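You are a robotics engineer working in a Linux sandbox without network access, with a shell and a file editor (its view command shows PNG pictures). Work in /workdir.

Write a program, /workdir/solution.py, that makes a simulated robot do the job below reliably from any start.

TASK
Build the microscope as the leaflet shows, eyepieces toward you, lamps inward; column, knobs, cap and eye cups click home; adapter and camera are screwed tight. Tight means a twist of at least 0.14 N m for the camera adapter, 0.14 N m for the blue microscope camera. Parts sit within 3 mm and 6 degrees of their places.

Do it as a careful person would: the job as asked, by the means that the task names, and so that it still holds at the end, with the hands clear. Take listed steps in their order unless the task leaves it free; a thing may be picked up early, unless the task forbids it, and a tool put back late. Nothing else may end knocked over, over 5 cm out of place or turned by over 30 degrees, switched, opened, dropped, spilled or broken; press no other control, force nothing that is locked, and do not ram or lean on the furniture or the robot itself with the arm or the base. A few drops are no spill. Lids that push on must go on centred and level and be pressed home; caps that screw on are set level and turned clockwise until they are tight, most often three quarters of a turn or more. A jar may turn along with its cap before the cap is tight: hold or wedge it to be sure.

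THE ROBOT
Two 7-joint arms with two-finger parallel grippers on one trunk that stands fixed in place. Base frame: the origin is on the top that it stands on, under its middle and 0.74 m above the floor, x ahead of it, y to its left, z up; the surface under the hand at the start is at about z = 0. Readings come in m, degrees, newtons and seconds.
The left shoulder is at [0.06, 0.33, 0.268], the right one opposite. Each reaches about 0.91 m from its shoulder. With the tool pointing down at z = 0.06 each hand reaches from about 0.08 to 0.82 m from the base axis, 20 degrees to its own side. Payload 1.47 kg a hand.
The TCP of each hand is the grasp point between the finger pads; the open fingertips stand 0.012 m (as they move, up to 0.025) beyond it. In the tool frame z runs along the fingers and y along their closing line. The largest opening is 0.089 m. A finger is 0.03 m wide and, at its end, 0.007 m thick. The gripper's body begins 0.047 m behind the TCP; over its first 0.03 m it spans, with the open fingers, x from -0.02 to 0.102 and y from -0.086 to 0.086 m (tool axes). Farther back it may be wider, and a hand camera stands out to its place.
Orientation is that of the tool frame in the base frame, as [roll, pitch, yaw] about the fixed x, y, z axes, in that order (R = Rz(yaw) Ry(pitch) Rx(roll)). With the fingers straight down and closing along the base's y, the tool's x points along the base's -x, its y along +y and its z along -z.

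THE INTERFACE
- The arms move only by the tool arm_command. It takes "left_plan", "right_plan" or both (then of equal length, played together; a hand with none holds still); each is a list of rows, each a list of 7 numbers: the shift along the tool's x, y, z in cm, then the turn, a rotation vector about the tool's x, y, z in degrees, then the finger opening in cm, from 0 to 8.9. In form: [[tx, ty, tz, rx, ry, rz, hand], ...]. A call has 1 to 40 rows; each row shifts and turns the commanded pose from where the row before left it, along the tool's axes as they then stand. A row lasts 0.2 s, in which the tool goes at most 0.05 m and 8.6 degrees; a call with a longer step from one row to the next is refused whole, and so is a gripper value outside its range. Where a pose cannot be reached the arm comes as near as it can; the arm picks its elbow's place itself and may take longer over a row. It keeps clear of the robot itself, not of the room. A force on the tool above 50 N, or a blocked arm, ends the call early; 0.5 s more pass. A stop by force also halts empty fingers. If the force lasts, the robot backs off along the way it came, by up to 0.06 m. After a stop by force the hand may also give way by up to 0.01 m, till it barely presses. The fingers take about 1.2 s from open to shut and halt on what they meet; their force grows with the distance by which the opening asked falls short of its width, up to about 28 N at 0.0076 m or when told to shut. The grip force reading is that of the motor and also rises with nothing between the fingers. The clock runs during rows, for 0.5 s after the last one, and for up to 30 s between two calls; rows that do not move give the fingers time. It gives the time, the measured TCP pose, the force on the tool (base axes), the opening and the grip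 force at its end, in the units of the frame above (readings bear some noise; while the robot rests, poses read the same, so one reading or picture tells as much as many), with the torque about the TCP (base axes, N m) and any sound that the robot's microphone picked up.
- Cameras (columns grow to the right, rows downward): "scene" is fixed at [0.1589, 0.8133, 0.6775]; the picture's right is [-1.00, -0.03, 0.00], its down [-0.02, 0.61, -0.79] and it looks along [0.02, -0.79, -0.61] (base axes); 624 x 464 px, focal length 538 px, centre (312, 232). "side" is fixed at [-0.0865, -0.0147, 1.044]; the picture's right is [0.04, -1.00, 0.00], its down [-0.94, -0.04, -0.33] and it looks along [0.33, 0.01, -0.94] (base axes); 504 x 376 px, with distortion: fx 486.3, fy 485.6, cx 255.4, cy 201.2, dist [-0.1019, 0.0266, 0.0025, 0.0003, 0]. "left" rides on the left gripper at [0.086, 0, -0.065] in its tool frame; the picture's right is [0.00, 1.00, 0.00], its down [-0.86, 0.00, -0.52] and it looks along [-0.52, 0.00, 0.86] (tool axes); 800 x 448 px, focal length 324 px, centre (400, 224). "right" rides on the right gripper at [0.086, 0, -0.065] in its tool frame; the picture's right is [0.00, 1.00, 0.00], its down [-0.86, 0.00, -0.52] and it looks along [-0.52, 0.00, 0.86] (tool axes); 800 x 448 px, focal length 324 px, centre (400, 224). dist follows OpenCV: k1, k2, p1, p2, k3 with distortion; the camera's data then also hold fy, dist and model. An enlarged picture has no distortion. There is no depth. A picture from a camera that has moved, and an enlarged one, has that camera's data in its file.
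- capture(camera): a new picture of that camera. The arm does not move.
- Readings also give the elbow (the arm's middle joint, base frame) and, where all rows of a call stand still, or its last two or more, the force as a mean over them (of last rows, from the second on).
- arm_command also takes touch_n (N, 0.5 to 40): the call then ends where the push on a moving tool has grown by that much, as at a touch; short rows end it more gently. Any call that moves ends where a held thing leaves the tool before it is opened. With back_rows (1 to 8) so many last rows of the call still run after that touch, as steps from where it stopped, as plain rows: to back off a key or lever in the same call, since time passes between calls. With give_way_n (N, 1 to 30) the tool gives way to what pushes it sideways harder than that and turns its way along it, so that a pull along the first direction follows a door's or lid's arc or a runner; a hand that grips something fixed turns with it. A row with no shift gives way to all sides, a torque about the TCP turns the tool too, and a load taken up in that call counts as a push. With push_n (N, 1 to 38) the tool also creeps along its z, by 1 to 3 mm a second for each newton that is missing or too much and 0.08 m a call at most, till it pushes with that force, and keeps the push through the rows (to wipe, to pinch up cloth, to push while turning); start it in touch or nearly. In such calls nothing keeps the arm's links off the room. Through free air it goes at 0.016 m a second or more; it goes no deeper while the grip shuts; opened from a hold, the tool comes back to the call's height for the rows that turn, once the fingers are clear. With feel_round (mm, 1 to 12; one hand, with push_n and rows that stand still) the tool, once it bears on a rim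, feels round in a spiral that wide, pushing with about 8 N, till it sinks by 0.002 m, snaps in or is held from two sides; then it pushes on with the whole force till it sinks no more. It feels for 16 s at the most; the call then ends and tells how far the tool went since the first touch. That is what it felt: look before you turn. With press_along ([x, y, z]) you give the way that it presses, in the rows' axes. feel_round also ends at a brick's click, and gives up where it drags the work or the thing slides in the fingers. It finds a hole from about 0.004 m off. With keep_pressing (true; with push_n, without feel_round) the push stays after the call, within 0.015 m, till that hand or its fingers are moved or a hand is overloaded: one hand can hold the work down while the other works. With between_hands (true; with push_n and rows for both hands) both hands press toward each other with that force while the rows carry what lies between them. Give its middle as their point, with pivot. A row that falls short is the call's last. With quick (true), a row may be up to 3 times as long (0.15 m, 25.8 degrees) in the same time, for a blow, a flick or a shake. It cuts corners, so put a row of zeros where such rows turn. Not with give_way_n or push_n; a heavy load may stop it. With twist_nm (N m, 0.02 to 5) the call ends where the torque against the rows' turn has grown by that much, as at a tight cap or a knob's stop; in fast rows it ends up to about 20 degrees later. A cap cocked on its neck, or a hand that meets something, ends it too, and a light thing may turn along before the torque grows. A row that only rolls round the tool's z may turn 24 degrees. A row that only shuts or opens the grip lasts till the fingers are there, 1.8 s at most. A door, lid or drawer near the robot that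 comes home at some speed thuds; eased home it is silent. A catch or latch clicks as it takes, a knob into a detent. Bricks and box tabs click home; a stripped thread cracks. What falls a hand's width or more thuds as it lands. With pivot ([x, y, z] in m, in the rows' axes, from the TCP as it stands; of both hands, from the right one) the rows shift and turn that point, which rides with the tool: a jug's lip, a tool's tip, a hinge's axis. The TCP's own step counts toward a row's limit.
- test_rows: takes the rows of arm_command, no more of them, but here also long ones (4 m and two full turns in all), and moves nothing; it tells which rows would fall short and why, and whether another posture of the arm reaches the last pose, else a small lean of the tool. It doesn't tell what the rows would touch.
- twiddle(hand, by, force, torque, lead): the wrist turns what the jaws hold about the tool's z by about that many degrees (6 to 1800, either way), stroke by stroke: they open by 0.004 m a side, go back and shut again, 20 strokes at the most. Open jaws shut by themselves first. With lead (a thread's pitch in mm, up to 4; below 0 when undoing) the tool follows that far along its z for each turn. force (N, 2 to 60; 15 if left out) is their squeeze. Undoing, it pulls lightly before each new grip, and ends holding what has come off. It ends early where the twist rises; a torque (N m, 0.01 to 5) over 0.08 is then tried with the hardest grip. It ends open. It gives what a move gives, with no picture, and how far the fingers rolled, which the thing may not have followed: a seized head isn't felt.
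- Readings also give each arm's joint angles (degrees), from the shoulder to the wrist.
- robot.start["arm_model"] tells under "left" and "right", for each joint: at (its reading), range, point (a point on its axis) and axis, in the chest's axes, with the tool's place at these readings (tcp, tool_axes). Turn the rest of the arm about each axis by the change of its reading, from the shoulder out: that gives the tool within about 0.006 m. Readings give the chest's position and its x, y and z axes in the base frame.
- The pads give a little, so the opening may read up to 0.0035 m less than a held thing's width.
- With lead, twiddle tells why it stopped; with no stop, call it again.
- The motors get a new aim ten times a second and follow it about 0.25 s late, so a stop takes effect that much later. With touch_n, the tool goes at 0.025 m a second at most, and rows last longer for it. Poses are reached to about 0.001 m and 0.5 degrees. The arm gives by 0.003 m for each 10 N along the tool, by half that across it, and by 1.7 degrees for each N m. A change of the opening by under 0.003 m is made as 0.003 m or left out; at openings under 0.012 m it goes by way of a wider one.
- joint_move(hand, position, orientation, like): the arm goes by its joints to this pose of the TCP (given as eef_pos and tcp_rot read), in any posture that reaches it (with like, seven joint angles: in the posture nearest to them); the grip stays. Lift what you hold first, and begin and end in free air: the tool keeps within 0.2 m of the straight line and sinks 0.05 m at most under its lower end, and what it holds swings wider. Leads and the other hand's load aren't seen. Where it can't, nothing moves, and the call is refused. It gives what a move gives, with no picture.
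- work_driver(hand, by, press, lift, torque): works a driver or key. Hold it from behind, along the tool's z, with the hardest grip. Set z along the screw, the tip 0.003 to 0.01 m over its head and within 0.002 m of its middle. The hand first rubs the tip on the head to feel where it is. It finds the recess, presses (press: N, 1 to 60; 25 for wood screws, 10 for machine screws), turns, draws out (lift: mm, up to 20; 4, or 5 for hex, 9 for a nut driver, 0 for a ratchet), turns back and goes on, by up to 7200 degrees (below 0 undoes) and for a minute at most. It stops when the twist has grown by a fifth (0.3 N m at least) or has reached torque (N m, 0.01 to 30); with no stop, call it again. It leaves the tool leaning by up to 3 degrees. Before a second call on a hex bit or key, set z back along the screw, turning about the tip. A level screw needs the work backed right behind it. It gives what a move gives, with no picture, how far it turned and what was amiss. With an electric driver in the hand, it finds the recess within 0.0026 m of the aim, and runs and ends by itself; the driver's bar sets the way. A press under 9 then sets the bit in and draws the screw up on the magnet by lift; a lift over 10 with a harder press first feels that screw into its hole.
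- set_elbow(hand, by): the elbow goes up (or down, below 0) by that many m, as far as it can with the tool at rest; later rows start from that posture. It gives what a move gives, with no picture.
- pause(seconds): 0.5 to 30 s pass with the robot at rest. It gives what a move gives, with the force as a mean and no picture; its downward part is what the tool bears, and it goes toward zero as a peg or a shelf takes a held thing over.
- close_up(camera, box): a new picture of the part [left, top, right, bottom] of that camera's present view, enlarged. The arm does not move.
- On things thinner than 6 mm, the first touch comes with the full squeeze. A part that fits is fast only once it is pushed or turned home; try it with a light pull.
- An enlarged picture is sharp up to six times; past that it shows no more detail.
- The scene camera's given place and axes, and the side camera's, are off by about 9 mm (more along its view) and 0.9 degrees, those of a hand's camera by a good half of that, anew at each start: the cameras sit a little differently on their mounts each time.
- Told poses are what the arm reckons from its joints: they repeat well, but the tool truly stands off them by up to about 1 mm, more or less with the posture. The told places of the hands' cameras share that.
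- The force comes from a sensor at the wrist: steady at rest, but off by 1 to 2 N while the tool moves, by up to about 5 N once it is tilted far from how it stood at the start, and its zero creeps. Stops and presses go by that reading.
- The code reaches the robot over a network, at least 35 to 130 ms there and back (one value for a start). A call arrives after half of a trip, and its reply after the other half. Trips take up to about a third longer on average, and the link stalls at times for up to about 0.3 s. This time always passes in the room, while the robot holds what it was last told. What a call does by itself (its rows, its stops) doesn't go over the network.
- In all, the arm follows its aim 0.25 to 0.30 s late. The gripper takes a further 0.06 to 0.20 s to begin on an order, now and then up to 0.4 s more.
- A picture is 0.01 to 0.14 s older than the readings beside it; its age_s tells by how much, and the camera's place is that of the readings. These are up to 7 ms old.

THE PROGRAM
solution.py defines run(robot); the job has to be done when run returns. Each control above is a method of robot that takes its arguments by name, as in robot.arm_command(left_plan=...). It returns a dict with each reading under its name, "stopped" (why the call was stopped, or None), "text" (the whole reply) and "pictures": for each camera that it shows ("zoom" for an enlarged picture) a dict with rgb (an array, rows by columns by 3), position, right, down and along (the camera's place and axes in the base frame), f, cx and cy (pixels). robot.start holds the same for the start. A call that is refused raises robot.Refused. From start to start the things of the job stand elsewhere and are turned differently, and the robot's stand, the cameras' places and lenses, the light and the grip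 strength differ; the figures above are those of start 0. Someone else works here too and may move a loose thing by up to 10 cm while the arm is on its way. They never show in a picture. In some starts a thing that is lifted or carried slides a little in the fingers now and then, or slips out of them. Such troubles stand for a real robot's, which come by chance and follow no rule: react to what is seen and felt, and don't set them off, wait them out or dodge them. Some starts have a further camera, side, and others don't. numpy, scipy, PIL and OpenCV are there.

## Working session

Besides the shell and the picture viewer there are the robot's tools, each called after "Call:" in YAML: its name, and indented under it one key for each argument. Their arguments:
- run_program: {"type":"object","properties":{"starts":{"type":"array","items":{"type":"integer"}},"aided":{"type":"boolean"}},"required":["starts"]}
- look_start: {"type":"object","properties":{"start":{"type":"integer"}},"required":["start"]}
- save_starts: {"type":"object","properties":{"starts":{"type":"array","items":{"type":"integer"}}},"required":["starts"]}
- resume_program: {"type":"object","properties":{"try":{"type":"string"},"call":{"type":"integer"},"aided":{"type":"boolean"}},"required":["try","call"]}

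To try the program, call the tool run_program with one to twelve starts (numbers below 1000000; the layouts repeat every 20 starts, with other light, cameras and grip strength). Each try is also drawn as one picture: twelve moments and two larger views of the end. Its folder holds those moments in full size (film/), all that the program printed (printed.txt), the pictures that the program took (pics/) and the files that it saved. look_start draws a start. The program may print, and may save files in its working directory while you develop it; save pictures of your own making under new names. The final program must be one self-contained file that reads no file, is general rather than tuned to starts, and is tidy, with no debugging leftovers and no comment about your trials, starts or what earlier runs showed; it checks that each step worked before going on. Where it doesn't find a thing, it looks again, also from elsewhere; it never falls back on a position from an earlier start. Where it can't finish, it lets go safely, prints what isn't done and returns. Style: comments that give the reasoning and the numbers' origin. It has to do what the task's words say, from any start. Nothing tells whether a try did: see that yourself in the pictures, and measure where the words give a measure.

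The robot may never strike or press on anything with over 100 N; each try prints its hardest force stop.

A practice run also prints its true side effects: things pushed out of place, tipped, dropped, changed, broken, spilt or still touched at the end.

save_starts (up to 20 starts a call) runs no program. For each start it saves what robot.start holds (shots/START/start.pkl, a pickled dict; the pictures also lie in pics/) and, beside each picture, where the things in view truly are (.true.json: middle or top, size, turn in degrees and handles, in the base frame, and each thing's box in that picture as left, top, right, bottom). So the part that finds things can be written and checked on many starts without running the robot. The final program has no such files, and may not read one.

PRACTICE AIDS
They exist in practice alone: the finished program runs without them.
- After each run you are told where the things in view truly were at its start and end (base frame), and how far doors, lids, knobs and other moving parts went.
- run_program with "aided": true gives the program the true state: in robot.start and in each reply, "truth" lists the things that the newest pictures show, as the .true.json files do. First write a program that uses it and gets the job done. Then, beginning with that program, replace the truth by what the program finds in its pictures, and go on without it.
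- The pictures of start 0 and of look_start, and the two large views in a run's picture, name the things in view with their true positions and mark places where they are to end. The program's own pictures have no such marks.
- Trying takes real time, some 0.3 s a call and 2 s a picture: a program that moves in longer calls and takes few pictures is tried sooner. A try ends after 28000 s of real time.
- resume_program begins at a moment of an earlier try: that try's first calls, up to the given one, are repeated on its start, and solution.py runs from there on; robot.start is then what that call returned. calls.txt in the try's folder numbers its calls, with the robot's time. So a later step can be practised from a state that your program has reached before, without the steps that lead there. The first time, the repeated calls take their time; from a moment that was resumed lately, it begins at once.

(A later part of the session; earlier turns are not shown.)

```bash
cd /workdir; cat dev/drop.py; cat dev/w.py
```

```text
PLANS={3907:[CLIP,CLIP,LAMP,KNOB,CAP,EYEPIECE],3814:[LAMP,LAMP,KNOB,EYEPIECE,CUP,CLIP],4615:[KNOB,CUP,KNOB,ADAPTER,CAMERA,HEAD],4486:[CLIP,LAMP,EYEPIECE,CUP,CAP,COLUMN]}
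PLANS[4890],PLANS[4596],PLANS[4481],PLANS[4613]=PLANS.values()
def run(robot):
    t0=time.time(); key=round(robot.start['left_eef_pos'][0]*1e4); rng=np.random.default_rng(key+1); used=[]; ALL=list(STEPS); STEPS[:]=[ALL[-1]]
    try:
        J=begin(robot); save(J,0)
        for kind in PLANS[min(PLANS,key=lambda k:abs(k-key))]:
            if time.time()-t0>1500: break
            part=[t for t in J.things if t.kind is kind and t not in used][0]
            used.append(part); D.step=kind.name; log('=====',kind.name,'real %.0f'%(time.time()-t0)); J.barred.clear()
            J.loose=lambda k,part=part:[part]
            try:
                c=J.choose([part],kind.grasps,[part.pose],70*UP)
                if not c: raise Failure('no room')
                _,hand,grasp,_=c; J.pick(hand,part,grasp)
                hand.reach(shift(z=rng.uniform(20,60))@hand.pose)
                for _ in range(30):
                    P=shift(*rng.normal(size=2)*15,0)@hand.pose@turn(*rng.normal(size=2)*(5 if kind.holder else 18),0)
                    if J.room_at(hand,P)>8 and hand.chain.posture([P]): hand.reach(P); break
                hand.grip(hand.width+14); hand.rest(); part.lose(hand.pose); hand.part=None
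            except Failure as e: print('setup',kind.name,e); continue
            n0=D.n; ok=False; J.barred.clear()
            if not kind.stands:
                seat=[s for s in ALL if s.kind is kind and s.name not in J.built][0]; STEPS.insert(-1,seat); globals()['TRIES']=6
                try: J.do(seat); ok=True
                except Failure as e: print(kind.name,e); STEPS.remove(seat)
            else:
                seat=Seat('x',kind,'base',inv(J.base.pose)@part.laid@shift(z=60),0); seat.steadied=False
                for tried in range(6):
                    try: J.take(seat); J.check_hold(J.busy); J.put_down(J.busy,part.source); ok=True; break
                    except DeadEnd as e: print(kind.name,e); break
                    except Failure as e:
                        print(kind.name,e)
                        for h in (J.busy,J.other(J.busy)): J.recover(h)
                    if time.time()-t0>1900: break
            print('RESULT',kind.name,ok,'calls',D.n-n0); pickle.dump(D.meta,open('meta.pkl','wb'))
            if J.busy.part: J.put_down(J.busy,J.busy.part.source)
        J.clear_hands(); print(J.doubts)
    except Exception as e:
        log(traceback.format_exc()); print('FAILED',D.step,repr(e)[:200])
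    finally:
        pickle.dump(D.meta,open('meta.pkl','wb'))


# ---- dev wrapper ----
import pickle, time, base64, traceback
np.set_printoptions(suppress=True,linewidth=250,precision=1)
class D: quiet=False; n=0; step='survey'; job=None; meta={}; f=None
def log(*a):
    if D.f is None: D.f=open('log.txt','w')
    print(D.n,*a,file=D.f,flush=True)
KINDS={k.name:k for k in KIT}
_call=Link.call
def call(self,c,**a):
    try: r=_call(self,c,**a)
    except Failure as e: D.n+=1; log('REFUSED',str(e)[:200]); raise
    D.n+=1
    if c in('capture','close_up'): return r
    ex=[x.replace('hand out of reach, approached as far as the arm can','OOR')[:130] for x in r['text'].split('\n') if x and not x.startswith(('clock','left_','right_','chest','left joints allow','right joints allow','head pan'))]
    ex=['TOUCH' if 'force on the tool changed' in x else x for x in ex]
    ex=[x.replace('hardest press','HP')[:40] if x.startswith('hardest press') else x for x in ex if not x.startswith('stops so far')]
    if c=='joint_move' and (r['stopped'] or np.abs(wrap(np.array(r[a['hand']+'_joint angles'])-a['like'])).max()>4): ex.append('LIKE %s'%np.round(a['like']))
    for h in D.job.hands if [x for x in ex if x[:2]!='HP'] or not D.quiet else ():
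        if a.get('hand')==h.name or h.name+'_plan' in a:
            o={k:v for k,v in a.items() if not k.endswith('_plan') and k not in('hand','position','orientation','like','press_along')}
            log('  ',h.name[0],'swing' if c=='joint_move' else len(a.get(h.name+'_plan',[])),o or '','t%.0f'%r['clock'],'p',h.pose[:3,3],'y%.0f'%heading(h.pose),'F',h.force,'M',r[h.name+'_moment'],'w%.1f'%h.width,'q' if c=='joint_move' or 'push_n' in a else '',h.joints.round().astype(int) if c=='joint_move' or 'push_n' in a else '','S%s'%(D.job.other(h).idle-D.job.other(h).force).round().astype(int) if D.job.other(h).steadying else '',ex or '')
    return r
Link.call=call
_look=Hand.look
def look(self,points=None):
    s=_look(self,points); s.n=D.n; J=D.job
    D.meta[D.n]=dict(step=D.step,hand=self.name,width=self.width,mount=self.mount,zoom=self.zoom,held=self.part and (self.part.kind.name,self.hold),things=[(t.kind.name,t.pose) for t in J.things if t.pose is not None],fits=[])
    return s
Hand.look=look
_measure=Bench.measure; _refine=refine
def refine(*a,**k):
    r=_refine(*a,**k); D.mets.append(r[1]); return r
D.mets=[]
def measure(self,thing,shots,frame,spread,*a,**k):
    p=thing.pose; D.mets=[]; ok=_measure(self,thing,shots,frame,spread,*a,**k)
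    log('SEE',thing.kind.name,[s.n for s in shots],ok,'met',np.round(D.mets,2).tolist(),'moved',untwist(inv(frame)@thing.pose@inv(p)@frame),'at',untwist(thing.pose))
    for s in shots: D.meta.get(s.n,{'fits':[]})['fits'].append((thing.kind.name,thing.pose))
    return ok
Bench.measure=measure
_ch=Job.check_hold
def check_hold(self,hand,shot=None):
    shot=shot or hand.look(apply(hand.pose@hand.hold,hand.part.kind.model.skin(10)))
    p=hand.hold; D.mets=[]; r=_ch(self,hand,shot); log('HOLD',shot.n,np.round(D.mets,2).tolist(),'moved',untwist(hand.hold@inv(p))); D.meta[shot.n]['fits'].append((hand.part.kind.name,shot.tool@hand.hold)); return r
Job.check_hold=check_hold
_si=Job.slide_in
def slide_in(self,hand,home,*a):
    log('   in  off',(inv(home)@hand.pose@hand.hold)[:3,3])
    try: return _si(self,hand,home,*a)
    finally: log('   out off',(inv(home)@hand.pose@hand.hold)[:3,3])
Job.slide_in=slide_in
_cr=Hand.creep
def creep(self,goal,way,*a):
    e0=self.pose[:3,3]-goal[:3,3]; D.quiet=True; _cr(self,goal,way,*a); D.quiet=False; e=self.pose[:3,3]-goal[:3,3]; log('CREEP',e0-e0@way*way,'->',e-e@way*way,'%.1f'%(e@way),'p',self.pose[:3,3],'F',self.force)
Hand.creep=creep
_mf=Job.misfit
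def misfit(self,seat,shots):
    r=_mf(self,seat,shots); log('FIT',r,untwist(inv(self.home(seat))@self.built[seat.name].pose),'head %.1f %.1f'%self.astray() if 'head' in self.built else ''); return r
Job.misfit=misfit
_fi=Job.fell_in
def fell_in(self,seat):
    D.mets=[]; r=_fi(self,seat)
    if D.mets: log('FELL',r,np.round(D.mets,2).tolist())
    return r
Job.fell_in=fell_in
_print=print
def print(*a,**k):
    if 'file' not in k: log('PRINT',*a)
    _print(*a,**k)
_choose=Job.choose
def choose(self,*a):
    t=time.process_time(); r=_choose(self,*a); r and log('CHOSE',r[1].name,'lean','%.0f/%.0f'%(180-lean(r[0].pose@r[2].tool),180-lean(r[3]@r[2].tool)),'w',r[2].width,'yaw %.0f'%heading(r[0].pose@r[2].tool),'to','%.0f'%heading(r[3]@r[2].tool),'%.1fs'%(time.process_time()-t)); return r
Job.choose=choose
_ma=Overview.matches
def matches(self,*a):
    self.last=list(_ma(self,*a)); return self.last
Overview.matches=matches
_lh=Job.look_at_head
def look_at_head(self):
    r=_lh(self); log('HEAD %.1f %.1f'%self.astray(),r); return r
Job.look_at_head=look_at_head
_find=Overview.find
def find(self,kind,*a,**k):
    r=_find(self,kind,*a,**k); log('FIND',kind.name,[untwist(p) for p in r],[(round(float(m[0]),2),round(float(m[1]),2),round(lean(m[2]))) for m in sorted(self.last,key=lambda m:-m[0]*min(m[1],.8))[:4]]); return r
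Overview.find=find
_mm=fine_mount
def fine_mount(*a):
    r=_mm(*a); log('MOUNT',untwist(inv(MOUNT)@r[0]).round(2).tolist(),round(r[1],4),round(r[2],2)); return r
def save(J,tag):
    ix=lambda t:None if t is None else [x is t for x in J.things].index(True)
    hs={id(k.holder):k.name for k in KIT if k.holder}
    S=dict(n=D.n,static=D.static,things=[(t.pose,ix(t.parent)) for t in J.things],holders=[(hs[id(m)],p) for m,p in J.fixtures if id(m) in hs],
           hands=[(h.mount,h.opening,h.offsets[-9:],ix(h.part),h.hold) for h in J.hands],built={k:ix(v) for k,v in J.built.items()},busy=J.hands.index(J.busy),sounds=J.link.sounds,clock=J.link.readings['clock'],
           more=[(h.white,h.steadying,h.way_out) for h in J.hands],idle=[h.idle for h in J.hands],zoom=[h.zoom for h in J.hands],laid=[t.laid for t in J.things])
    pickle.dump(S,open(f'state_{tag}.pkl','wb')); pickle.dump(D.meta,open('meta.pkl','wb'))
def restore(robot,S):
    for k,v in S['static'].items():
        if k=='pictures' or k not in robot.start: robot.start[k]=v
    D.static=S['static']; J=D.job=Job(robot); D.n=S['n']; T=lambda i:None if i is None else J.things[i]
    for t,(p,i) in zip(J.things,S['things']): t.pose,t.parent=p,T(i)
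    J.fixtures=[b for b in J.fixtures if b is not UNSEEN]+[(LEAFLET,shift(460))]+[(KINDS[n].holder,p) for n,p in S['holders']]
    for h,(m,o,off,i,hold) in zip(J.hands,S['hands']): h.mount,h.opening,h.offsets,h.part,h.hold=m,o,off,T(i),hold
    for k,i in S['built'].items(): J.things[i].seat=SEATS.get(k)
    J.built={k:T(i) for k,i in S['built'].items()}; J.busy=J.hands[S['busy']]; J.link.sounds=S['sounds']
    for h,m in zip(J.hands,S.get('more',[(np.log(np.array([190.,190,180])),False,[])]*2)): h.white,h.steadying,h.way_out=m
    for h,m in zip(J.hands,S.get('idle',[None,None])): h.idle=m
    for h,m in zip(J.hands,S.get('zoom',[1,1])): h.zoom=m
    for t,p in zip(J.things,S.get('laid',[t.pose for t in J.things])): t.laid=p
    J.square_up()
    log('resumed at clock',S['clock'],robot.start['clock']); return J
def begin(robot):
    if RESUME: return restore(robot,pickle.loads(base64.b64decode(RESUME)))
    D.static={k:v for k,v in robot.start.items() if k not in('pictures','text','truth')}; D.static['pictures']={h:{k:robot.start['pictures'][h][k] for k in('f','cx','cy')} for h in('left','right')}
    J=D.job=Job(robot); J.survey(); return J
def run(robot):
    t0=time.time()
    try:
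        J=begin(robot)
        if ORBIT: save(J,0); return orbit(J)
        for i,seat in enumerate(STEPS[:UNTIL]):
            if seat.name in J.built: continue
            D.step=seat.name; save(J,i); log('=====',i,seat.name,'real %.0f'%(time.time()-t0)); J.do(seat)
        save(J,'end'); J.clear_hands(); print('done',J.link.sounds,J.doubts)
    except Exception as e:
        log(traceback.format_exc()); print('FAILED',D.step,repr(e)[:200])
    finally:
        pickle.dump(D.meta,open('meta.pkl','wb'))
def orbit(J):
    for h,c,kinds in((J.hands[0],(300,310),(ARM,COLUMN,SPACER,CAP,CLIP,PLATE)),(J.hands[1],(300,-170),(HEAD,OBJECTIVE,CAMERA,ADAPTER,LAMP,EYEPIECE,CUP,KNOB))):
        J.park(J.other(h))
        for yaw in(90,30,-30,-90,-150,150):
            eye=np.r_[c+np.array([np.cos(np.radians(yaw)),np.sin(np.radians(yaw))])*(150,190),250]
            for dz in(0,40,80):
                T=shift(*eye)@shift(z=dz)@facing_down(yaw)@shift(-86,0,65); p=h.chain.posture([T])
                if p and p[0]<8 and clearance(apply(T,J.bulk(h)),J.bodies(),25)>=25: break
            else: continue
            try: J.travel(h,T)
            except Failure as e: log(e); continue
            for k in kinds:
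                for t in [t for t in J.things if t.kind is k][:2 if k is KNOB else 1]:
                    D.step=k.name; P=apply(t.pose,k.model.skin(10)); q=apply(inv(h.pose@h.mount),P.mean(0))
                    if (np.abs(q[:2]/q[2]*h.focal)<h.half).all(): s=h.look(P); D.meta[s.n]['fits'].append((k.name,t.pose))
```

```bash
cd /workdir; awk '$1>=184 && $1<=252' runs/043_start4/log.txt | cut -c1-420
```

```text
184    l 5  t464 p [255.9 -80.4 108.4] y-92 F [ 0.2  0.7 -0.3] M [-0.1, 0.04, 0.0] w46.1    
184 PRINT RESULT focus knob True calls 128
184 ===== eye cup real 1091
184 CHOSE right lean 24/24 w 36 yaw -0 to -0 1.2s
185    l swing  t468 p [277.4 269.  349.4] y-21 F [ 0.3  0.2 -0.4] M [-0.03, 0.05, 0.0] w46.1 q [ 13 -49   2 136   1  94  -7]  
186    l swing  t471 p [300.3 618.3 349.4] y50 F [ 0.3  0.4 -0.2] M [-0.06, 0.06, 0.0] w46.1 q [-49 -20  -1 116   0  83   0]  
187    r 1  t472 p [ 430.2 -359.4  399.7] y0 F [0.3 0.3 0.2] M [-0.05, 0.04, -0.01] w49.9    
188    r swing  t475 p [ 206.7 -295.2  104.3] y0 F [ 0.6  0.2 -0.6] M [-0.03, 0.12, 0.0] w49.9 q [-10 -36  20 167  14  72  -3]  
189 SEE eye cup [189] True met [0.92] moved [-0.7  0.9  0.9 -0.  -0.  -0. ] at [ 197.3 -293.     4.9   -0.    -0.    -0. ]
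190    r 17 {'touch_n': 6} t479 p [ 207.3 -292.9   34.6] y0 F [ 0.6  0.1 -0.4] M [-0.02, 0.1, 0.0] w49.9    
191 SEE eye cup [191] True met [0.97] moved [-0.   0.2  0.2 -0.   0.  -0. ] at [ 197.3 -292.7    5.    -0.     0.    -0. ]
191 SEE eye cup [189, 191] True met [0.95] moved [ 0.2 -0.2  0.1 -0.  -0.   0. ] at [ 197.6 -292.9    5.1   -0.    -0.    -0. ]
192    r 1  t481 p [ 207.5 -292.9   34.9] y0 F [ 0.7 -0.3  0.4] M [-0.01, 0.15, -0.01] w33.6    
193    r 4 {'touch_n': 25} t482 p [ 207.5 -292.9   42.7] y0 F [ 0.8 -0.4 -0.4] M [0.05, 0.13, -0.04] w33.6    
194    r 4  t484 p [ 206.8 -293.2   91.7] y0 F [ 0.6 -0.1 -0.3] M [0.01, 0.08, -0.02] w33.6    
195    r 5  t485 p [ 223.1 -301.9   91.5] y-1 F [ 1.   0.3 -0.8] M [-0.06, 0.18, 0.0] w33.6    
196    r 1  t487 p [ 223.  -301.9   91.4] y-1 F [ 1.   0.  -0.7] M [-0.02, 0.19, -0.03] w47.5    
197    r 3  t488 p [ 223.  -301.9   91.4] y-1 F [ 0.8  0.4 -0.6] M [-0.06, 0.15, 0.01] w47.5    
198    r 1  t490 p [ 223.  -301.9   91.4] y-1 F [ 1.1  0.4 -1. ] M [-0.07, 0.22, 0.01] w88.8    
199    r 4  t492 p [ 222.1 -302.1  131.9] y-1 F [ 0.9  0.4 -0.9] M [-0.07, 0.18, 0.0] w88.8    
200    r swing  t494 p [ 262.5 -261.2  280.2] y-90 F [ 0.3  0.  -0.1] M [-0.01, 0.04, -0.05] w88.8 q [-11 -54  40 144   1  90 103]  
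202    r swing  t496 p [ 230.  -260.5  280.3] y-90 F [ 1.   0.  -0.2] M [-0.03, 0.12, -0.09] w88.8 q [ -8 -62  40 146   4  95 101]  
204    r swing  t498 p [ 262.7 -192.1  280.4] y-90 F [ 0.6  0.3 -0.1] M [-0.05, 0.06, -0.06] w88.8 q [  2 -37  40 135  -3  93 122]  
205 FIND eye cup [array([ 171.2, -272.2,   23. ,   -0.1, -178.7,    1.3])] [(0.75, 0.7, 178), (0.65, 0.54, 0), (0.17, 0.56, 79), (0.12, 0.52, 25)]
205 CHOSE right lean 46/20 w 36 yaw 149 to 0 0.9s
206    r 1  t505 p [ 262.8 -192.7  280.3] y-90 F [ 0.6  0.2 -0.5] M [-0.07, 0.07, -0.07] w43.9    
207    r swing  t512 p [ 175.3 -275.1  384.2] y148 F [ 1.1  0.7 -0.6] M [-0.04, 0.17, 0.11] w43.9 q [ -33  -38   16  126   18  135 -166]  ['LIKE [ -39.  -39.   20.  126.   18.  137. -170.]']
208    r 12  t515 p [ 174.9 -275.6  382.4] y147 F [ 1.1  0.7 -0.5] M [-0.05, 0.16, 0.11] w43.9    ['the right forearm leant on something, up to 108 N', 'HP of base, trunk or arm so far: 107 N', 'stopped in row 1 (right hand): the arm was blocked (forearm on something outside); the commanded pose is now the measured one']
208 PRINT eye cup the right hand fell 278 mm short
208 CHOSE right lean 46/20 w 36 yaw 149 to 0 1.2s
209    r 1  t518 p [ 174.9 -275.7  382.3] y147 F [ 1.1  0.5 -0.6] M [-0.03, 0.16, 0.09] w43.9    ['HP of base, trunk or arm so far: 107 N']
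210    r swing  t520 p [ 175.1 -276.1  384.4] y148 F [ 0.9  0.4 -0.7] M [-0.01, 0.16, 0.08] w43.9 q [ -34  -38   16  126   18  136 -166]  ['HP of base, trunk or arm so far: 107 N', 'LIKE [ -39.  -39.   20.  126.   18.  137. -170.]']
211    r 12  t523 p [ 174.9 -275.4  383.4] y148 F [ 1.   0.4 -0.7] M [0.0, 0.17, 0.09] w43.9    ['the right forearm leant on something, up to 102 N', 'HP of base, trunk or arm so far: 107 N', 'stopped in row 1 (right hand): the arm was blocked (forearm on something outside); the commanded pose is now the measured one']
211 PRINT eye cup the right hand fell 279 mm short
211 CHOSE right lean 46/20 w 36 yaw 149 to 0 0.8s
212    r 1  t526 p [ 175.  -275.4  383.4] y148 F [ 0.7  0.4 -0.9] M [0.01, 0.16, 0.06] w43.9    ['HP of base, trunk or arm so far: 107 N']
213    r swing  t528 p [ 174.8 -275.5  384.4] y148 F [ 1.3  0.6 -0.9] M [-0.02, 0.21, 0.11] w43.9 q [ -34  -38   16  126   18  136 -166]  ['HP of base, trunk or arm so far: 107 N', 'LIKE [ -39.  -39.   20.  126.   18.  137. -170.]']
214    r 12  t531 p [ 174.4 -275.3  382.5] y147 F [ 1.1 -0.1 -0.4] M [0.02, 0.16, 0.04] w43.9    ['the right forearm leant on something, up to 114 N', 'HP of base, trunk or arm so far: 113 N', 'stopped in row 1 (right hand): the arm was blocked (forearm on something outside); the commanded pose is now the measured one']
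214 PRINT eye cup the right hand fell 279 mm short
214 CHOSE right lean 46/20 w 36 yaw 149 to 0 0.9s
215    r 1  t534 p [ 174.5 -275.2  382.4] y147 F [ 1.1  0.1 -0.4] M [0.0, 0.15, 0.06] w43.9    ['HP of base, trunk or arm so far: 113 N']
216    r swing  t535 p [ 175.6 -275.6  384.5] y149 F [ 0.8  0.6 -0.9] M [-0.02, 0.17, 0.09] w43.9 q [ -34  -38   16  126   18  135 -166]  ['HP of base, trunk or arm so far: 113 N', 'LIKE [ -39.  -39.   20.  126.   18.  137. -170.]']
217    r 12  t538 p [ 175.5 -276.1  382.8] y147 F [ 1.1  0.5 -1.2] M [0.01, 0.22, 0.09] w43.9    ['the right forearm leant on something, up to 108 N', 'HP of base, trunk or arm so far: 113 N', 'stopped in row 1 (right hand): the arm was blocked (forearm on something outside); the commanded pose is now the measured one']
217 PRINT eye cup the right hand fell 279 mm short
217 CHOSE right lean 31/31 w 36 yaw -31 to -31 2.0s
218    r 1  t543 p [ 175.6 -276.   382.7] y147 F [ 1.3  0.6 -1.3] M [-0.01, 0.25, 0.12] w43.9    ['HP of base, trunk or arm so far: 113 N']
219    r swing  t547 p [ 169.7 -272.4  384.5] y-31 F [ 0.7  0.2 -0.7] M [-0.01, 0.13, 0.03] w43.9 q [-43 -52  20 127  18 133   5]  ['HP of base, trunk or arm so far: 113 N']
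220    r 12  t551 p [ 169.8 -272.3  104.3] y-31 F [ 0.9 -0.2 -0.6] M [0.03, 0.15, 0.01] w43.9    ['HP of base, trunk or arm so far: 113 N']
221 SEE eye cup [221] True met [0.75, 0.46, 0.47, 0.41, 0.34, 0.75] moved [-0.   0.2  0.2  0.7 -1.4  0. ] at [ 171.2 -272.    23.1    0.1  179.9   -0.3]
222    r 16 {'touch_n': 6} t557 p [ 170.3 -271.3   35.7] y-30 F [ 0.9  0.3 -0.4] M [-0.02, 0.13, 0.04] w43.9    ['HP of base, trunk or arm so far: 113 N']
223 SEE eye cup [223] True met [0.84, 0.84, 0.66, 0.56, 0.47, 0.84] moved [-0.1  0.4 -0.3  0.2  0.2 -0. ] at [ 171.1 -271.6   22.8   -0.1 -179.9   -0. ]
223 SEE eye cup [221, 223] True met [0.8, 0.54, 0.8, 0.37, 0.36, 0.8] moved [-0.1 -0.2  0.  -0.  -0.  -0. ] at [ 171.  -271.8   22.8   -0.1 -179.9    0. ]
224    r 3  t560 p [ 170.3 -271.2   33.5] y-30 F [ 1.1  0.2 -0.5] M [-0.01, 0.17, 0.05] w43.9    ['HP of base, trunk or arm so far: 113 N']
225    r 1  t561 p [ 170.4 -271.2   33.5] y-30 F [1.  0.2 0.1] M [-0.05, 0.16, 0.05] w33.6    ['HP of base, trunk or arm so far: 113 N']
226    r 4 {'touch_n': 25} t563 p [ 170.1 -271.2   42. ] y-30 F [ 0.6  0.  -0.8] M [0.03, 0.11, 0.01] w33.6    ['HP of base, trunk or arm so far: 113 N']
227    r 13  t566 p [ 170.7 -271.1  361.3] y-30 F [ 1.4  0.2 -0.5] M [-0.02, 0.2, 0.05] w33.6    ['HP of base, trunk or arm so far: 113 N']
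228    r swing  t568 p [ 197.1 -294.5   73.5] y-31 F [ 1.1  0.3 -0.6] M [-0.02, 0.17, 0.05] w33.6 q [-21 -27  20 169  22  67  11]  ['HP of base, trunk or arm so far: 113 N']
229 HOLD 229 [0.69, 0.74, 0.27, 0.38, 0.38, 0.46, 0.48, 0.6, 0.37, 0.34, 0.38, 0.73, 0.37, 0.34, 0.35, 0.35] moved [-0.6 -0.  -0.2  0.   0.7 -0. ]
230    r 10 {'touch_n': 6} t572 p [ 198.1 -293.5   44. ] y-31 F [0.8 0.4 0. ] M [-0.06, 0.09, 0.05] w33.6    ['HP of base, trunk or arm so far: 113 N']
230    in  off [  0.2  -0.3 -11.4]
235 CREEP [ 0.  -0.1  0. ] -> [-0.1 -0.2  0. ] 0.5 p [ 198.  -293.6   35.1] F [ 1.1  0.5 -0.5]
236    r 11 {'touch_n': 3} t581 p [ 198.1 -293.7   34.2] y-31 F [ 0.9  0.2 -0.3] M [-0.01, 0.12, 0.04] w33.6    ['HP of base, trunk or arm so far: 113 N', 'TOUCH']
236    out off [-0.  -0.3 -1.6]
237    r 1  t582 p [ 198.1 -293.7   34.1] y-31 F [ 1.1  0.6 -0.6] M [-0.07, 0.18, 0.08] w41.5    ['HP of base, trunk or arm so far: 113 N']
238    r 5  t584 p [ 197.5 -293.3  104.3] y-31 F [ 1.2  0.1 -0.4] M [0.0, 0.17, 0.04] w41.5    ['HP of base, trunk or arm so far: 113 N']
238 CHOSE right lean 45/20 w 36 yaw 118 to 0 1.5s
239    r 1  t588 p [ 197.5 -293.2  104.2] y-31 F [ 0.9  0.  -0.4] M [0.0, 0.14, 0.03] w44.4    ['HP of base, trunk or arm so far: 113 N']
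240    r swing  t591 p [ 198.6 -296.5  344.2] y43 F [ 0.8  0.3 -0.4] M [-0.01, 0.12, 0.06] w44.4 q [-45 -43  16 134  21 126 -73]  ['HP of base, trunk or arm so far: 113 N', 'LIKE [-49. -44.  19. 134.  21. 127. -76.]']
241    r swing  t594 p [ 200.7 -298.5  344.1] y118 F [ 1.6  1.1 -0.6] M [-0.05, 0.2, 0.19] w44.4 q [ -54  -42   16  136   25  128 -157]  ['HP of base, trunk or arm so far: 113 N', 'LIKE [ -60.  -43.   20.  135.   25.  130. -161.]']
242    r 11  t595 p [ 200.5 -296.6  345.6] y119 F [ 1.1  0.7 -0.5] M [-0.04, 0.14, 0.13] w44.4    ['the right forearm leant on something, up to 43 N', 'HP of base, trunk or arm so far: 113 N', 'stopped in row 1 (right hand): the arm was blocked (forearm on something outside); the commanded pose is now the measured one']
242 PRINT eye cup the right hand fell 242 mm short
242 CHOSE right lean 45/20 w 36 yaw 118 to 0 1.9s
243    r 1  t599 p [ 200.4 -296.6  345.6] y119 F [ 1.2  0.6 -0.2] M [-0.05, 0.13, 0.13] w44.4    ['the right forearm leant on something, up to 5 N', 'HP of base, trunk or arm so far: 113 N']
244    r swing  t600 p [ 200.4 -297.9  344.6] y119 F [ 0.8  0.8 -0.5] M [-0.03, 0.11, 0.1] w44.4 q [ -54  -42   16  135   25  129 -157]  ['the right forearm leant on something, up to 6 N', 'HP of base, trunk or arm so far: 113 N', 'LIKE [ -60.  -43.   20.  135.   25.  130. -161.]']
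245    r 11  t601 p [ 200.4 -297.2  345.1] y119 F [ 0.8  0.  -0.3] M [0.02, 0.1, 0.07] w44.4    ['the right forearm leant on something, up to 43 N', 'HP of base, trunk or arm so far: 113 N', 'stopped in row 1 (right hand): the arm was blocked (forearm on something outside); the commanded pose is now the measured one']
245 PRINT eye cup the right hand fell 242 mm short
245 PRINT RESULT eye cup False calls 48
245 ===== focus knob real 1336
245 CHOSE right lean 0/0 w 34 yaw 89 to 89 0.1s
246    r 1  t603 p [ 200.3 -297.3  345.2] y119 F [ 1.   0.4 -0.5] M [-0.01, 0.13, 0.1] w47.5    ['HP of base, trunk or arm so far: 113 N']
247    r swing  t607 p [ 294.1 -180.2  385.4] y98 F [ 1.   0.  -0.5] M [0.01, 0.15, 0.01] w47.5 q [  5 -24  12 113  17 109 -82]  ['the right forearm leant on something, up to 7 N', 'HP of base, trunk or arm so far: 113 N']
248    r swing  t609 p [188.4 -64.1 107.7] y90 F [ 0.3 -0.3 -0.1] M [0.05, 0.03, -0.01] w47.5 q [ 46 -24  20 161  12  43 -34]  ['HP of base, trunk or arm so far: 113 N']
249 SEE focus knob [249] True met [0.9] moved [ 0.2  0.5 -0.6 -0.9  0.   0.6] at [188.7 -79.4  20.4  -0.7   0.7  90.1]
250    r 17 {'touch_n': 6} t613 p [188.8 -61.7  37.9] y90 F [1.  0.3 0. ] M [-0.05, 0.15, -0.01] w47.5    ['HP of base, trunk or arm so far: 113 N']
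251 SEE focus knob [251] True met [0.89] moved [-0.4 -0.4  0.5 -0.3  0.  -1.7] at [188.3 -79.7  20.9  -0.9   0.9  88.3]
251 SEE focus knob [249, 251] True met [0.91] moved [ 0.2  0.6  0.4 -0.6  0.   1. ] at [188.5 -79.1  21.3  -1.4   1.4  89.3]
252    r 1  t616 p [188.8 -61.4  38. ] y90 F [1.  0.3 0.1] M [-0.04, 0.12, -0.01] w33.1    ['HP of base, trunk or arm so far: 113 N']
```

```bash
cd /workdir; awk '$1>=150 && $1<=213' runs/043_start0/log.txt | cut -c1-330
```

```text
150 SEE stage clip [150] True met [0.95] moved [ 0.3 -0.3 -0.1  4.   1.2 -1.4] at [277.5 384.7   7.7 -88.2 -23.    2.5]
150 SEE stage clip [148, 150] True met [0.77, 0.43, 0.5, 0.41, 0.39, 0.76, 0.78, 0.77, 0.81, 0.82, 0.77, 0.79, 0.77, 0.83, 0.74, 0.8, 0.74, 0.78, 0.68, 0.83] moved [-0.4  0.1  1.4 -9.1 26.7 -1.1] at [277.1 384.8   9.1 -93.4  -0.7  24.1]
150 PRINT The right clip: the hand met something on its way down.
151    l 6  t352 p [265.1 416.1 102.8] y-70 F [ 0.2  0.2 -0.4] M [-0.06, -0.01, -0.03] w20.6    
151 CHOSE left lean 62/30 w 13 yaw -74 to -140 0.2s
152    l 1  t353 p [265.2 416.1 102.8] y-70 F [ 0.1  0.1 -0.3] M [-0.04, 0.0, -0.03] w20.6    
153    l swing  t354 p [269.1 414.6  99.3] y-74 F [ 0.2  0.3 -0.1] M [-0.03, 0.01, -0.04] w20.6 q [-100    6   37  151   36   79 -160]  
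154 SEE stage clip [154] True met [0.82, 0.54, 0.54, 0.38, 0.32, 0.82, 0.85, 0.81, 0.85, 0.78, 0.82, 0.78, 0.79, 0.79, 0.78, 0.78, 0.71, 0.8, 0.67, 0.82] moved [-0.2  0.2 -0.4 -2.6 -0.9 -0.6] at [276.9 385.    8.7 -96.1  -0.3  23.1]
155    l 17 {'touch_n': 6} t360 p [267.6 416.   28.5] y-74 F [ 0.4 -0.4  0.8] M [0.03, 0.05, -0.05] w20.6    ['TOUCH']
156 SEE stage clip [156] True met [0.89] moved [-0.1  0.4 -1.8  8.3 -3.3  1.1] at [276.8 385.4   6.9 -88.6  -5.3  20.7]
156 SEE stage clip [154, 156] True met [0.82, 0.5, 0.48, 0.46, 0.5, 0.82, 0.86, 0.82, 0.88] moved [ 0.1  0.1  0.3  2.6 -8.5  0.3] at [276.9 385.5   7.3 -87.5 -12.5  14.1]
156 PRINT The right clip: the hand met something on its way down.
157    l 5  t362 p [269.  414.8  98.8] y-73 F [ 0.3  0.  -0.4] M [-0.06, 0.0, -0.04] w20.6    
157 PRINT stage clip the right clip couldn't be fitted in 6 tries
157 PRINT RESULT stage clip False calls 100
157 ===== stage clip real 579
157 CHOSE left lean 24/24 w 13 yaw -1 to -1 4.9s
158    l 1  t368 p [269.  414.7  98.8] y-74 F [ 0.4  0.1 -0.4] M [-0.06, 0.01, -0.07] w26.9    
159    l 5  t371 p [268.9 415.6 179.8] y-74 F [ 0.4  0.1 -0.4] M [-0.06, -0.01, -0.04] w26.9    
160    l swing  t375 p [225.4 332.9 115.7] y-1 F [0.2 0.5 0.2] M [-0.05, 0.0, 0.04] w26.9 q [ -1 -32   0 164   0  72  -1]  
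161 SEE stage clip [161] True met [0.99] moved [-0.4  0.3  0.1 -0.5  0.1  0.1] at [214.7 334.5   6.1  -0.5   0.1  -0.6]
162    l 17 {'touch_n': 6} t379 p [224.  334.4  46.3] y-1 F [ 0.3  0.2 -0.2] M [-0.01, 0.06, 0.02] w26.9    
163 SEE stage clip [163] True met [] moved [-0. -0. -0.  0.  0.  0.] at [214.7 334.5   6.1  -0.5   0.1  -0.6]
163 SEE stage clip [161, 163] True met [1.0] moved [ 0.2  0.1  0.3  0.7 -0.2 -0. ] at [214.9 334.6   6.4   0.2  -0.1  -0.6]
164    l 1  t381 p [224.1 334.4  46.3] y-1 F [0.2 0.  0.1] M [0.0, 0.03, 0.01] w12.9    
165    l 6 {'touch_n': 25} t382 p [224.5 334.4  61.9] y-1 F [ 0.4  0.2 -0.3] M [-0.02, 0.05, 0.01] w12.9    
166    l 4  t384 p [223.9 334.3  94.1] y-1 F [ 0.5  0.4 -0.4] M [-0.05, 0.07, 0.02] w12.9    
167    l 4  t385 p [228.3 363.7  94.4] y-1 F [0.6 0.1 0. ] M [-0.02, 0.06, 0.02] w12.9    
168    l 1  t387 p [228.3 363.7  94.4] y-1 F [ 0.6  0.3 -0.3] M [-0.03, 0.1, 0.04] w26.9    
169    l 3  t388 p [228.3 363.7  94.4] y-1 F [ 0.5  0.1 -0.2] M [0.0, 0.07, 0.03] w26.9    
170    l 1  t390 p [228.3 363.7  94.3] y-1 F [ 0.6  0.3 -0.1] M [-0.04, 0.08, 0.04] w88.6    
171    l 6  t392 p [228.5 364.2 214.2] y-1 F [ 0.4  0.4 -0.3] M [-0.04, 0.06, 0.03] w88.6    
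172    l swing  t396 p [268.5 253.1 280.2] y90 F [0.1 0.1 0. ] M [-0.01, 0.0, 0.02] w88.6 q [ 41 -36   3 142 -20  96 135]  
174    l swing  t397 p [230.4 323.  340.2] y90 F [0.2 0.2 0.3] M [-0.06, 0.03, 0.02] w88.6 q [ 37 -52   2 141 -24 109 124]  ['LIKE [ 41. -51.   0. 141. -25. 111. 126.]']
176    l swing  t399 p [268.3 392.8 279.6] y90 F [0.1 0.5 0.1] M [-0.07, 0.0, 0.02] w88.6 q [ 18 -54   0 153 -30  91 110]  
177 FIND stage clip [array([138.9, 391.9,   3.6, -68.3,  68.9, -79. ])] [(0.59, 0.91, 87), (0.52, 0.9, 106), (0.5, 0.91, 106), (0.48, 0.91, 90)]
177 CHOSE left lean 24/24 w 0 yaw 30 to 30 0.4s
178    l 1  t411 p [268.3 393.  279.4] y90 F [0.1 0.5 0.4] M [-0.08, 0.0, 0.01] w0.0    
179    l swing  t414 p [153.4 388.2 387.5] y30 F [ 0.2  0.6 -0.3] M [-0.08, 0.03, 0.03] w0.0 q [-30 -48   0 127  -1 125  -1]  
180    l 12  t417 p [153.2 387.9 107.5] y30 F [0.4 0.3 0. ] M [-0.06, 0.06, 0.02] w0.0    
181 SEE stage clip [181] True met [0.98] moved [-0.9 -0.4  1.9 -0.9  2.4  0.3] at [138.  391.5   5.5 -71.   70.  -78.3]
182    l 14 {'touch_n': 6} t421 p [154.4 388.7  49.1] y31 F [ 0.2  0.2 -0.2] M [-0.04, 0.03, 0.02] w0.0    
183    l 16 {'touch_n': 3} t424 p [153.7 388.8  41.2] y30 F [0.2 0.3 0.6] M [-0.02, 0.01, 0.02] w0.0    ['TOUCH']
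184    l 7 {'push_n': 5.0} t426 p [167.4 380.7  38. ] y30 F [ 0.5  0.3 -0.1] M [-0.05, 0.06, 0.01] w0.0 q [-26 -24  -1 176   1  55   2]  
185    l 5  t427 p [165.9 381.5 111. ] y30 F [ 0.3 -0.1 -0.4] M [-0.02, 0.08, -0.02] w0.0    
185 CHOSE left lean 24/24 w 0 yaw 30 to 30 0.5s
186    l 1  t429 p [166.1 381.7 111.4] y30 F [ 0.3  0.3 -0.4] M [-0.04, 0.05, 0.0] w0.0    
187    l 12  t432 p [167.4 380.7 391.8] y30 F [0.4 0.3 0. ] M [-0.03, 0.06, 0.01] w0.0    
188    l swing  t433 p [165.9 380.3 388.7] y30 F [ 0.5  0.3 -0.1] M [-0.04, 0.07, 0.02] w0.0 q [-26 -46  -1 126   1 124   3]  
189    l 12  t436 p [165.2 381.2 108.8] y30 F [0.2 0.4 0. ] M [-0.06, 0.01, 0.02] w0.0    
190 SEE stage clip [190] False met [0.29, 0.21, 0.33, 0.26, 0.24, 0.39, 0.29, 0.37, 0.27, 0.37, 0.3, 0.34, 0.31, 0.34, 0.31, 0.38, 0.3, 0.35, 0.26, 0.42] moved [ 0.  0.  0. -0.  0.  0.] at [151.  384.    5.5 -71.   70.  -78.3]
190 PRINT The right clip: it isn't where it was seen.
191    l 3  t439 p [165.3 381.3 108.9] y30 F [ 0.2  0.2 -0.1] M [-0.03, 0.02, 0.01] w0.0    
192    l 1  t441 p [165.3 381.3 108.8] y30 F [0.3 0.2 0.3] M [-0.03, 0.02, 0.02] w88.6    
193    l swing  t445 p [230.3 273.7 459.5] y90 F [0.3 0.4 0.1] M [-0.06, 0.04, 0.02] w88.6 q [ 47 -36   3 112 -23 126 128]  ['LIKE [ 52. -36.   0. 112. -24. 127. 131.]']
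194    l 6  t447 p [229.5 273.1 340.1] y90 F [0.3 0.2 0.4] M [-0.04, 0.02, 0.03] w88.6    
196    l swing  t449 p [231.  343.8 339.9] y90 F [0.3 0.  0.3] M [-0.02, 0.02, 0.03] w88.6 q [ 33 -54   2 142 -25 109 119]  ['LIKE [ 37. -54.   0. 142. -26. 110. 122.]']
198    l swing  t453 p [216.6 411.  339.9] y19 F [0.4 0.2 0. ] M [-0.03, 0.04, 0.02] w88.6 q [-10 -49  -9 135  -6 106   3]  
199    l swing  t456 p [202.6 478.1 279.6] y-45 F [0.3 0.1 0.2] M [0.0, 0.04, -0.02] w88.6 q [ -51  -51  -19  150   15   89 -109]  
200 FIND stage clip [array([138.1, 388.9,   8.3, -70.4,  81.8, -63.2])] [(0.69, 0.8, 0), (0.66, 0.79, 20), (0.66, 0.8, 20), (0.62, 0.91, 100)]
200 CHOSE left lean 24/24 w 0 yaw 30 to 30 0.4s
201    l 1  t469 p [202.6 478.1 279.6] y-45 F [0.4 0.1 0.4] M [0.0, 0.07, -0.03] w0.0    
202    l swing  t472 p [147.1 399.5 389.5] y30 F [ 0.6  0.3 -0.3] M [-0.05, 0.09, 0.0] w0.0 q [-33 -47  -1 126  -2 125  -4]  
203    l 12  t475 p [146.7 400.2 108.9] y30 F [0.1 0.3 0. ] M [-0.04, 0.01, 0.02] w0.0    
204 SEE stage clip [204] True met [0.9] moved [ 0.5  0.4 -1.3  5.4 -8.6 -1.8] at [138.6 389.3   7.  -59.4  78.6 -63.8]
205    l 14 {'touch_n': 6} t478 p [143.6 397.2  56.3] y29 F [0.3 0.  0.1] M [0.0, 0.03, 0.01] w0.0    ["left OOR: row 12 (row 12: the arm would meet the robot's body; short by 0.005 m and 1.0 degrees)"]
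206    l 23 {'touch_n': 3} t484 p [143.5 397.4  56.3] y29 F [0.3 0.2 0.1] M [-0.03, 0.03, 0.01] w0.0    
207    l 7 {'push_n': 5.0} t486 p [156.8 389.7  47.1] y29 F [ 0.2 -0.1  0. ] M [0.01, 0.02, 0.01] w0.0 q [ 13 -82 -72 180 -62  93  42]  
208    l 5  t487 p [156.3 389.7 126.2] y29 F [ 0.3  0.  -0.4] M [-0.03, 0.04, -0.01] w0.0    
208 CHOSE left lean 24/24 w 0 yaw 30 to 30 0.8s
209    l 1  t490 p [156.3 389.7 126.2] y29 F [ 0.2  0.  -0.1] M [-0.01, 0.03, 0.0] w0.0    
209 PRINT The right clip: no free way for the left hand.
209 CHOSE left lean 24/24 w 0 yaw 30 to 30 0.1s
210    l 1  t494 p [156.3 389.8 126.2] y29 F [ 0.   0.3 -0.2] M [-0.06, -0.01, 0.01] w0.0    
210 PRINT The right clip: no free way for the left hand.
210 PRINT The right clip: no free way for the left hand.
210 CHOSE left lean 24/24 w 0 yaw 30 to 30 0.1s
211    l 1  t501 p [156.3 389.7 126.2] y29 F [ 0.2  0.1 -0.2] M [-0.02, 0.03, 0.0] w0.0    
211 PRINT The right clip: no free way for the left hand.
211 CHOSE left lean 24/24 w 0 yaw 30 to 30 0.1s
212    l 1  t504 p [156.3 389.7 126.2] y29 F [ 0.3  0.1 -0.1] M [-0.03, 0.05, 0.0] w0.0    
212 PRINT The right clip: no free way for the left hand.
212 PRINT stage clip the right clip couldn't be fitted in 6 tries
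212 PRINT RESULT stage clip False calls 43
212 ===== spot lamp real 831
212 CHOSE right lean 0/0 w 20 yaw 92 to 92 0.1s
212 PRINT setup spot lamp no free way for the left hand
212 ===== focus knob real 833
212 CHOSE right lean 0/0 w 34 yaw -90 to -90 0.1s
212 PRINT setup focus knob no free way for the left hand
212 ===== column cap real 835
212 CHOSE left lean 0/0 w 28 yaw -83 to -83 0.2s
213    l 1  t512 p [156.3 389.8 126.1] y29 F [ 0.2  0.1 -0.2] M [-0.02, 0.04, 0.01] w41.6    
213 PRINT setup column cap no free way for the left hand
213 ===== eyepiece real 847
213 CHOSE right lean 24/24 w 30 yaw 90 to 90 2.7s
213 PRINT setup eyepiece no free way for the left hand
213 PRINT The left hand stays where it is: no free way for the left hand.
213 PRINT []
```

```bash
cd /workdir; ls runs/043_start4; sed -n '205,212p' runs/043_start4/calls.txt | cut -c1-300; awk '$1>=268 && $1<=347' runs/043_start4/log.txt | grep -v "SEE\|CREEP" | cut -c1-300 | sed 's/.HP of base, trunk or arm so far: 113 N.//' | head -90
```

```text
calls.txt
film
film.png
log.txt
meta.pkl
pics
printed.txt
solution.py
state_0.pkl
205 504.7 s arm_command
206 512.0 s joint_move
207 515.1 s arm_command
208 518.3 s arm_command
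209 520.2 s joint_move
210 523.0 s arm_command
211 525.7 s arm_command
212 527.5 s joint_move
268    r 17 {'touch_n': 6} t667 p [197.6 -12.   41.1] y-69 F [0.6 0.5 0.5] M [0.01, 0.06, -0.11] w42.5    []
270    r 1  t669 p [197.6 -12.1  41.3] y-69 F [1.2 0.4 0.8] M [0.01, 0.1, -0.18] w33.6    []
271    r 4 {'touch_n': 25} t670 p [197.7 -11.9  49.5] y-69 F [ 1.2  0.5 -0.4] M [-0.06, 0.09, -0.19] w33.6    []
272    r 5  t672 p [198.  -12.9 115.7] y-69 F [ 1.1  0.2 -0.4] M [-0.04, 0.07, -0.16] w33.6    ['right OOR: row 3 (row 3: the arm would meet the other arm; short by 0.014 m and 0.0 degrees)', ]
273    r 3  t673 p [198.  -12.9 115.4] y-69 F [ 0.8  0.3 -0.5] M [-0.06, 0.04, -0.13] w33.6    ['right OOR: row 1 (row 1: the arm would meet the other arm; short by 0.014 m and 0.0 degrees)', ]
273 PRINT focus knob the right hand fell 14 mm short
274    r 3  t674 p [198.  -12.9 115.4] y-69 F [ 0.8  0.4 -0.5] M [-0.07, 0.04, -0.15] w33.6    []
275    r swing  t675 p [197.1 -13.1  81.5] y-68 F [ 1.2  0.2 -0.5] M [-0.04, 0.08, -0.17] w33.6 q [ 67  31  18 111 -29  95 168]  []
276 HOLD 276 [0.89] moved [-0.1  0.   0.2  0.  -0.4  0. ]
277    r 10 {'touch_n': 6} t678 p [197.3 -12.   52.5] y-68 F [ 1.   0.5 -0.2] M [-0.04, 0.07, -0.16] w33.6    []
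277    in  off [10.3  0.7  3.9]
283    r 9 {'touch_n': 5} t687 p [198.1 -11.9  41.6] y-68 F [0.8 0.6 0.8] M [0.0, 0.08, -0.15] w33.6    [, 'TOUCH']
283    out off [ 0.1  0.5 -0.1]
284    r 1  t688 p [198.1 -11.9  41.6] y-68 F [ 0.7  0.2 -0.1] M [-0.03, 0.04, -0.12] w39.1    []
285    r 5  t690 p [198.  -11.8 111.3] y-68 F [0.7 0.5 0.3] M [-0.01, 0.06, -0.12] w39.1    []
285 CHOSE right lean 55/15 w 34 yaw -68 to 89 1.3s
286    r 1  t694 p [198.  -11.8 111.2] y-68 F [0.9 0.5 0.4] M [-0.01, 0.08, -0.15] w42.5    []
287    r swing  t695 p [197.3 -13.9 111.2] y-69 F [0.9 0.2 0. ] M [-0.04, 0.06, -0.15] w42.5 q [ 67  27  18 111 -28  97 166]  []
289    r 17 {'touch_n': 6} t700 p [198.  -12.8  41.6] y-70 F [1.3 0.4 0.1] M [-0.03, 0.1, -0.19] w42.5    []
291    r 1  t701 p [198.  -12.8  41.8] y-70 F [ 1.   0.5 -0.1] M [-0.04, 0.06, -0.15] w33.6    []
292    r 4 {'touch_n': 25} t702 p [198.  -12.7  49.4] y-70 F [ 1.4  0.8 -0.2] M [-0.07, 0.1, -0.22] w33.6    []
293    r 5  t704 p [197.9 -12.6 117.5] y-70 F [ 1.   0.6 -0.1] M [-0.04, 0.07, -0.18] w33.6    ['right OOR: row 3 (row 3: the arm would meet the other arm; short by 0.012 m and 0.0 degrees)', ]
294    r 3  t705 p [197.9 -12.6 117.2] y-70 F [ 1.   0.6 -0.1] M [-0.04, 0.07, -0.17] w33.6    ['right OOR: row 1 (row 1: the arm would meet the other arm; short by 0.012 m and 0.0 degrees)', ]
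294 PRINT focus knob the right hand fell 12 mm short
295    r 3  t706 p [198.  -12.6 117.2] y-70 F [ 1.2  0.6 -0.4] M [-0.08, 0.08, -0.19] w33.6    []
296    r swing  t708 p [197.1 -14.   81.9] y-72 F [ 0.9  0.1 -0.1] M [0.02, 0.08, -0.14] w33.6 q [ 66  31  18 111 -30  95 170]  []
297 HOLD 297 [0.97] moved [-0.1 -0.   0.3  0.  -0.3  0.1]
298    r 10 {'touch_n': 6} t710 p [198.2 -12.1  53.8] y-72 F [ 1.2  0.4 -0.1] M [-0.02, 0.1, -0.18] w33.6    []
298    in  off [10.9  0.9  4.4]
304    r 11 {'touch_n': 5} t720 p [198.  -11.8  41.7] y-72 F [1.4 0.6 0.5] M [-0.05, 0.11, -0.21] w33.6    [, 'TOUCH']
304    out off [-0.6  0.5  0.5]
305    r 1  t721 p [198.  -11.9  41.6] y-72 F [1.3 0.5 0.3] M [-0.01, 0.12, -0.2] w40.3    []
306    r 5  t722 p [197.9 -13.1 111.6] y-71 F [1.3 0.3 0.2] M [-0.01, 0.11, -0.19] w40.3    []
306 CHOSE right lean 40/30 w 34 yaw -70 to 89 0.9s
307    r 1  t726 p [197.9 -13.  111.6] y-71 F [1.2 0.4 0.2] M [-0.02, 0.1, -0.19] w40.3    []
308    r swing  t727 p [198.4 -17.1 110.8] y-70 F [ 0.9  0.1 -0.1] M [-0.02, 0.09, -0.11] w40.3 q [ 78  13   1 124 -21  79 160]  []
310    r 16 {'touch_n': 6} t731 p [199.6 -15.5  41.8] y-70 F [0.9 0.  0.3] M [0.02, 0.1, -0.1] w40.3    []
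312    r 1  t733 p [199.6 -15.4  42.1] y-70 F [0.5 0.3 0.9] M [0.02, 0.05, -0.05] w33.6    []
313    r 4 {'touch_n': 25} t734 p [199.6 -15.3  49.8] y-70 F [ 1.1 -0.4 -0.3] M [0.03, 0.12, -0.11] w33.6    []
314    r 4  t736 p [199.4 -15.2  89.8] y-70 F [ 0.9  0.2 -0.6] M [-0.06, 0.08, -0.11] w33.6    []
315 REFUSED joint_move was refused: it found no way there; nothing moved
316    r swing  t740 p [193.5 -35.5  90.6] y10 F [ 1.  -0.1 -0.1] M [0.01, 0.11, -0.1] w33.6 q [ 69  10   7 130 -16  72  75]  [, 'LIKE [ 74.  10.   1. 130. -15.  72.  74.]']
317    r swing  t742 p [189.  -53.8  84.7] y90 F [ 0.7 -0.1 -0.5] M [0.0, 0.09, -0.07] w33.6 q [ 63   6   8 136 -10  68 -12]  [, 'LIKE [ 71.   6.   0. 136. -10.  68. -12.]']
318 HOLD 318 [0.96] moved [ 0.3 -0.1  0.5  0.  -0.   0. ]
319    r 10 {'touch_n': 6} t745 p [189.  -51.7  55.5] y90 F [ 0.7 -0.4 -0.7] M [0.01, 0.08, -0.07] w33.6    []
319    in  off [ 0.6 -0.1 20.7]
325    r 21 {'touch_n': 5} t756 p [188.7 -52.1  36.4] y90 F [ 0.9 -0.2  0.5] M [0.01, 0.11, -0.09] w33.6    [, 'TOUCH']
325    out off [0.2 0.1 1.6]
326    r 1  t757 p [188.7 -52.2  36.3] y90 F [ 0.9 -0.2 -0.2] M [0.0, 0.1, -0.08] w40.3    []
327    r 5  t759 p [188.2 -52.7 106.2] y90 F [ 1.  -0.3 -0.6] M [-0.01, 0.13, -0.1] w40.3    []
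327 CHOSE right lean 0/0 w 34 yaw 89 to 89 0.1s
328    r 1  t760 p [188.3 -52.6 106.1] y90 F [ 1.  -0.2 -0.5] M [-0.01, 0.13, -0.1] w48.5    []
329    r swing  t762 p [188.3 -64.3 108.3] y89 F [ 0.5 -0.4  0.5] M [0.05, 0.06, -0.02] w48.5 q [ 46 -24  20 161  12  43 -34]  []
331    r 17 {'touch_n': 6} t767 p [190.2 -63.3  38.7] y89 F [ 0.8 -0.4  0.2] M [0.06, 0.12, -0.02] w48.5    []
333    r 1  t768 p [190.2 -63.2  38.8] y89 F [ 0.8 -0.4 -0.2] M [0.04, 0.11, -0.02] w33.6    []
334    r 6 {'touch_n': 25} t770 p [189.9 -63.1  54.1] y89 F [ 0.6 -0.5 -0.4] M [0.07, 0.09, -0.02] w33.6    []
335 HOLD 335 [0.93] moved [-0.4 -0.   0.2  0.  -1.1  0. ]
336    r 4  t772 p [189.5 -62.6  94.3] y89 F [ 1.1 -0.3 -0.5] M [0.05, 0.15, -0.02] w33.6    []
337    r swing  t774 p [189.2 -63.9  89.4] y92 F [ 0.8 -0.4 -0.4] M [0.06, 0.11, -0.02] w33.6 q [ 63 -20   1 163   1  37 -29]  []
338 HOLD 338 [0.94] moved [-0.1  0.   0.1 -0.  -0.3 -0. ]
339    r 10 {'touch_n': 6} t776 p [189.7 -62.5  60. ] y92 F [ 0.8 -0.1 -0.4] M [0.02, 0.11, -0.01] w33.6    []
339    in  off [-0.2 -0.1 20.9]
345    r 20 {'touch_n': 5} t787 p [190.2 -62.1  38.8] y92 F [ 1.  -0.5  0. ] M [0.09, 0.13, -0.02] w33.6    [, 'TOUCH']
345    out off [ 0.5 -0.6 -0.3]
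346    r 1  t789 p [190.2 -62.1  38.8] y92 F [ 0.8 -0.7  0.3] M [0.11, 0.12, -0.02] w46.1    []
347    r 5  t790 p [189.7 -62.7 108.7] y92 F [ 1.  -0.8 -0.1] M [0.12, 0.15, -0.02] w46.1    []
347 PRINT RESULT focus knob True calls 90
347 PRINT The right hand stays where it is: no free way for the right hand.
347 PRINT []
```

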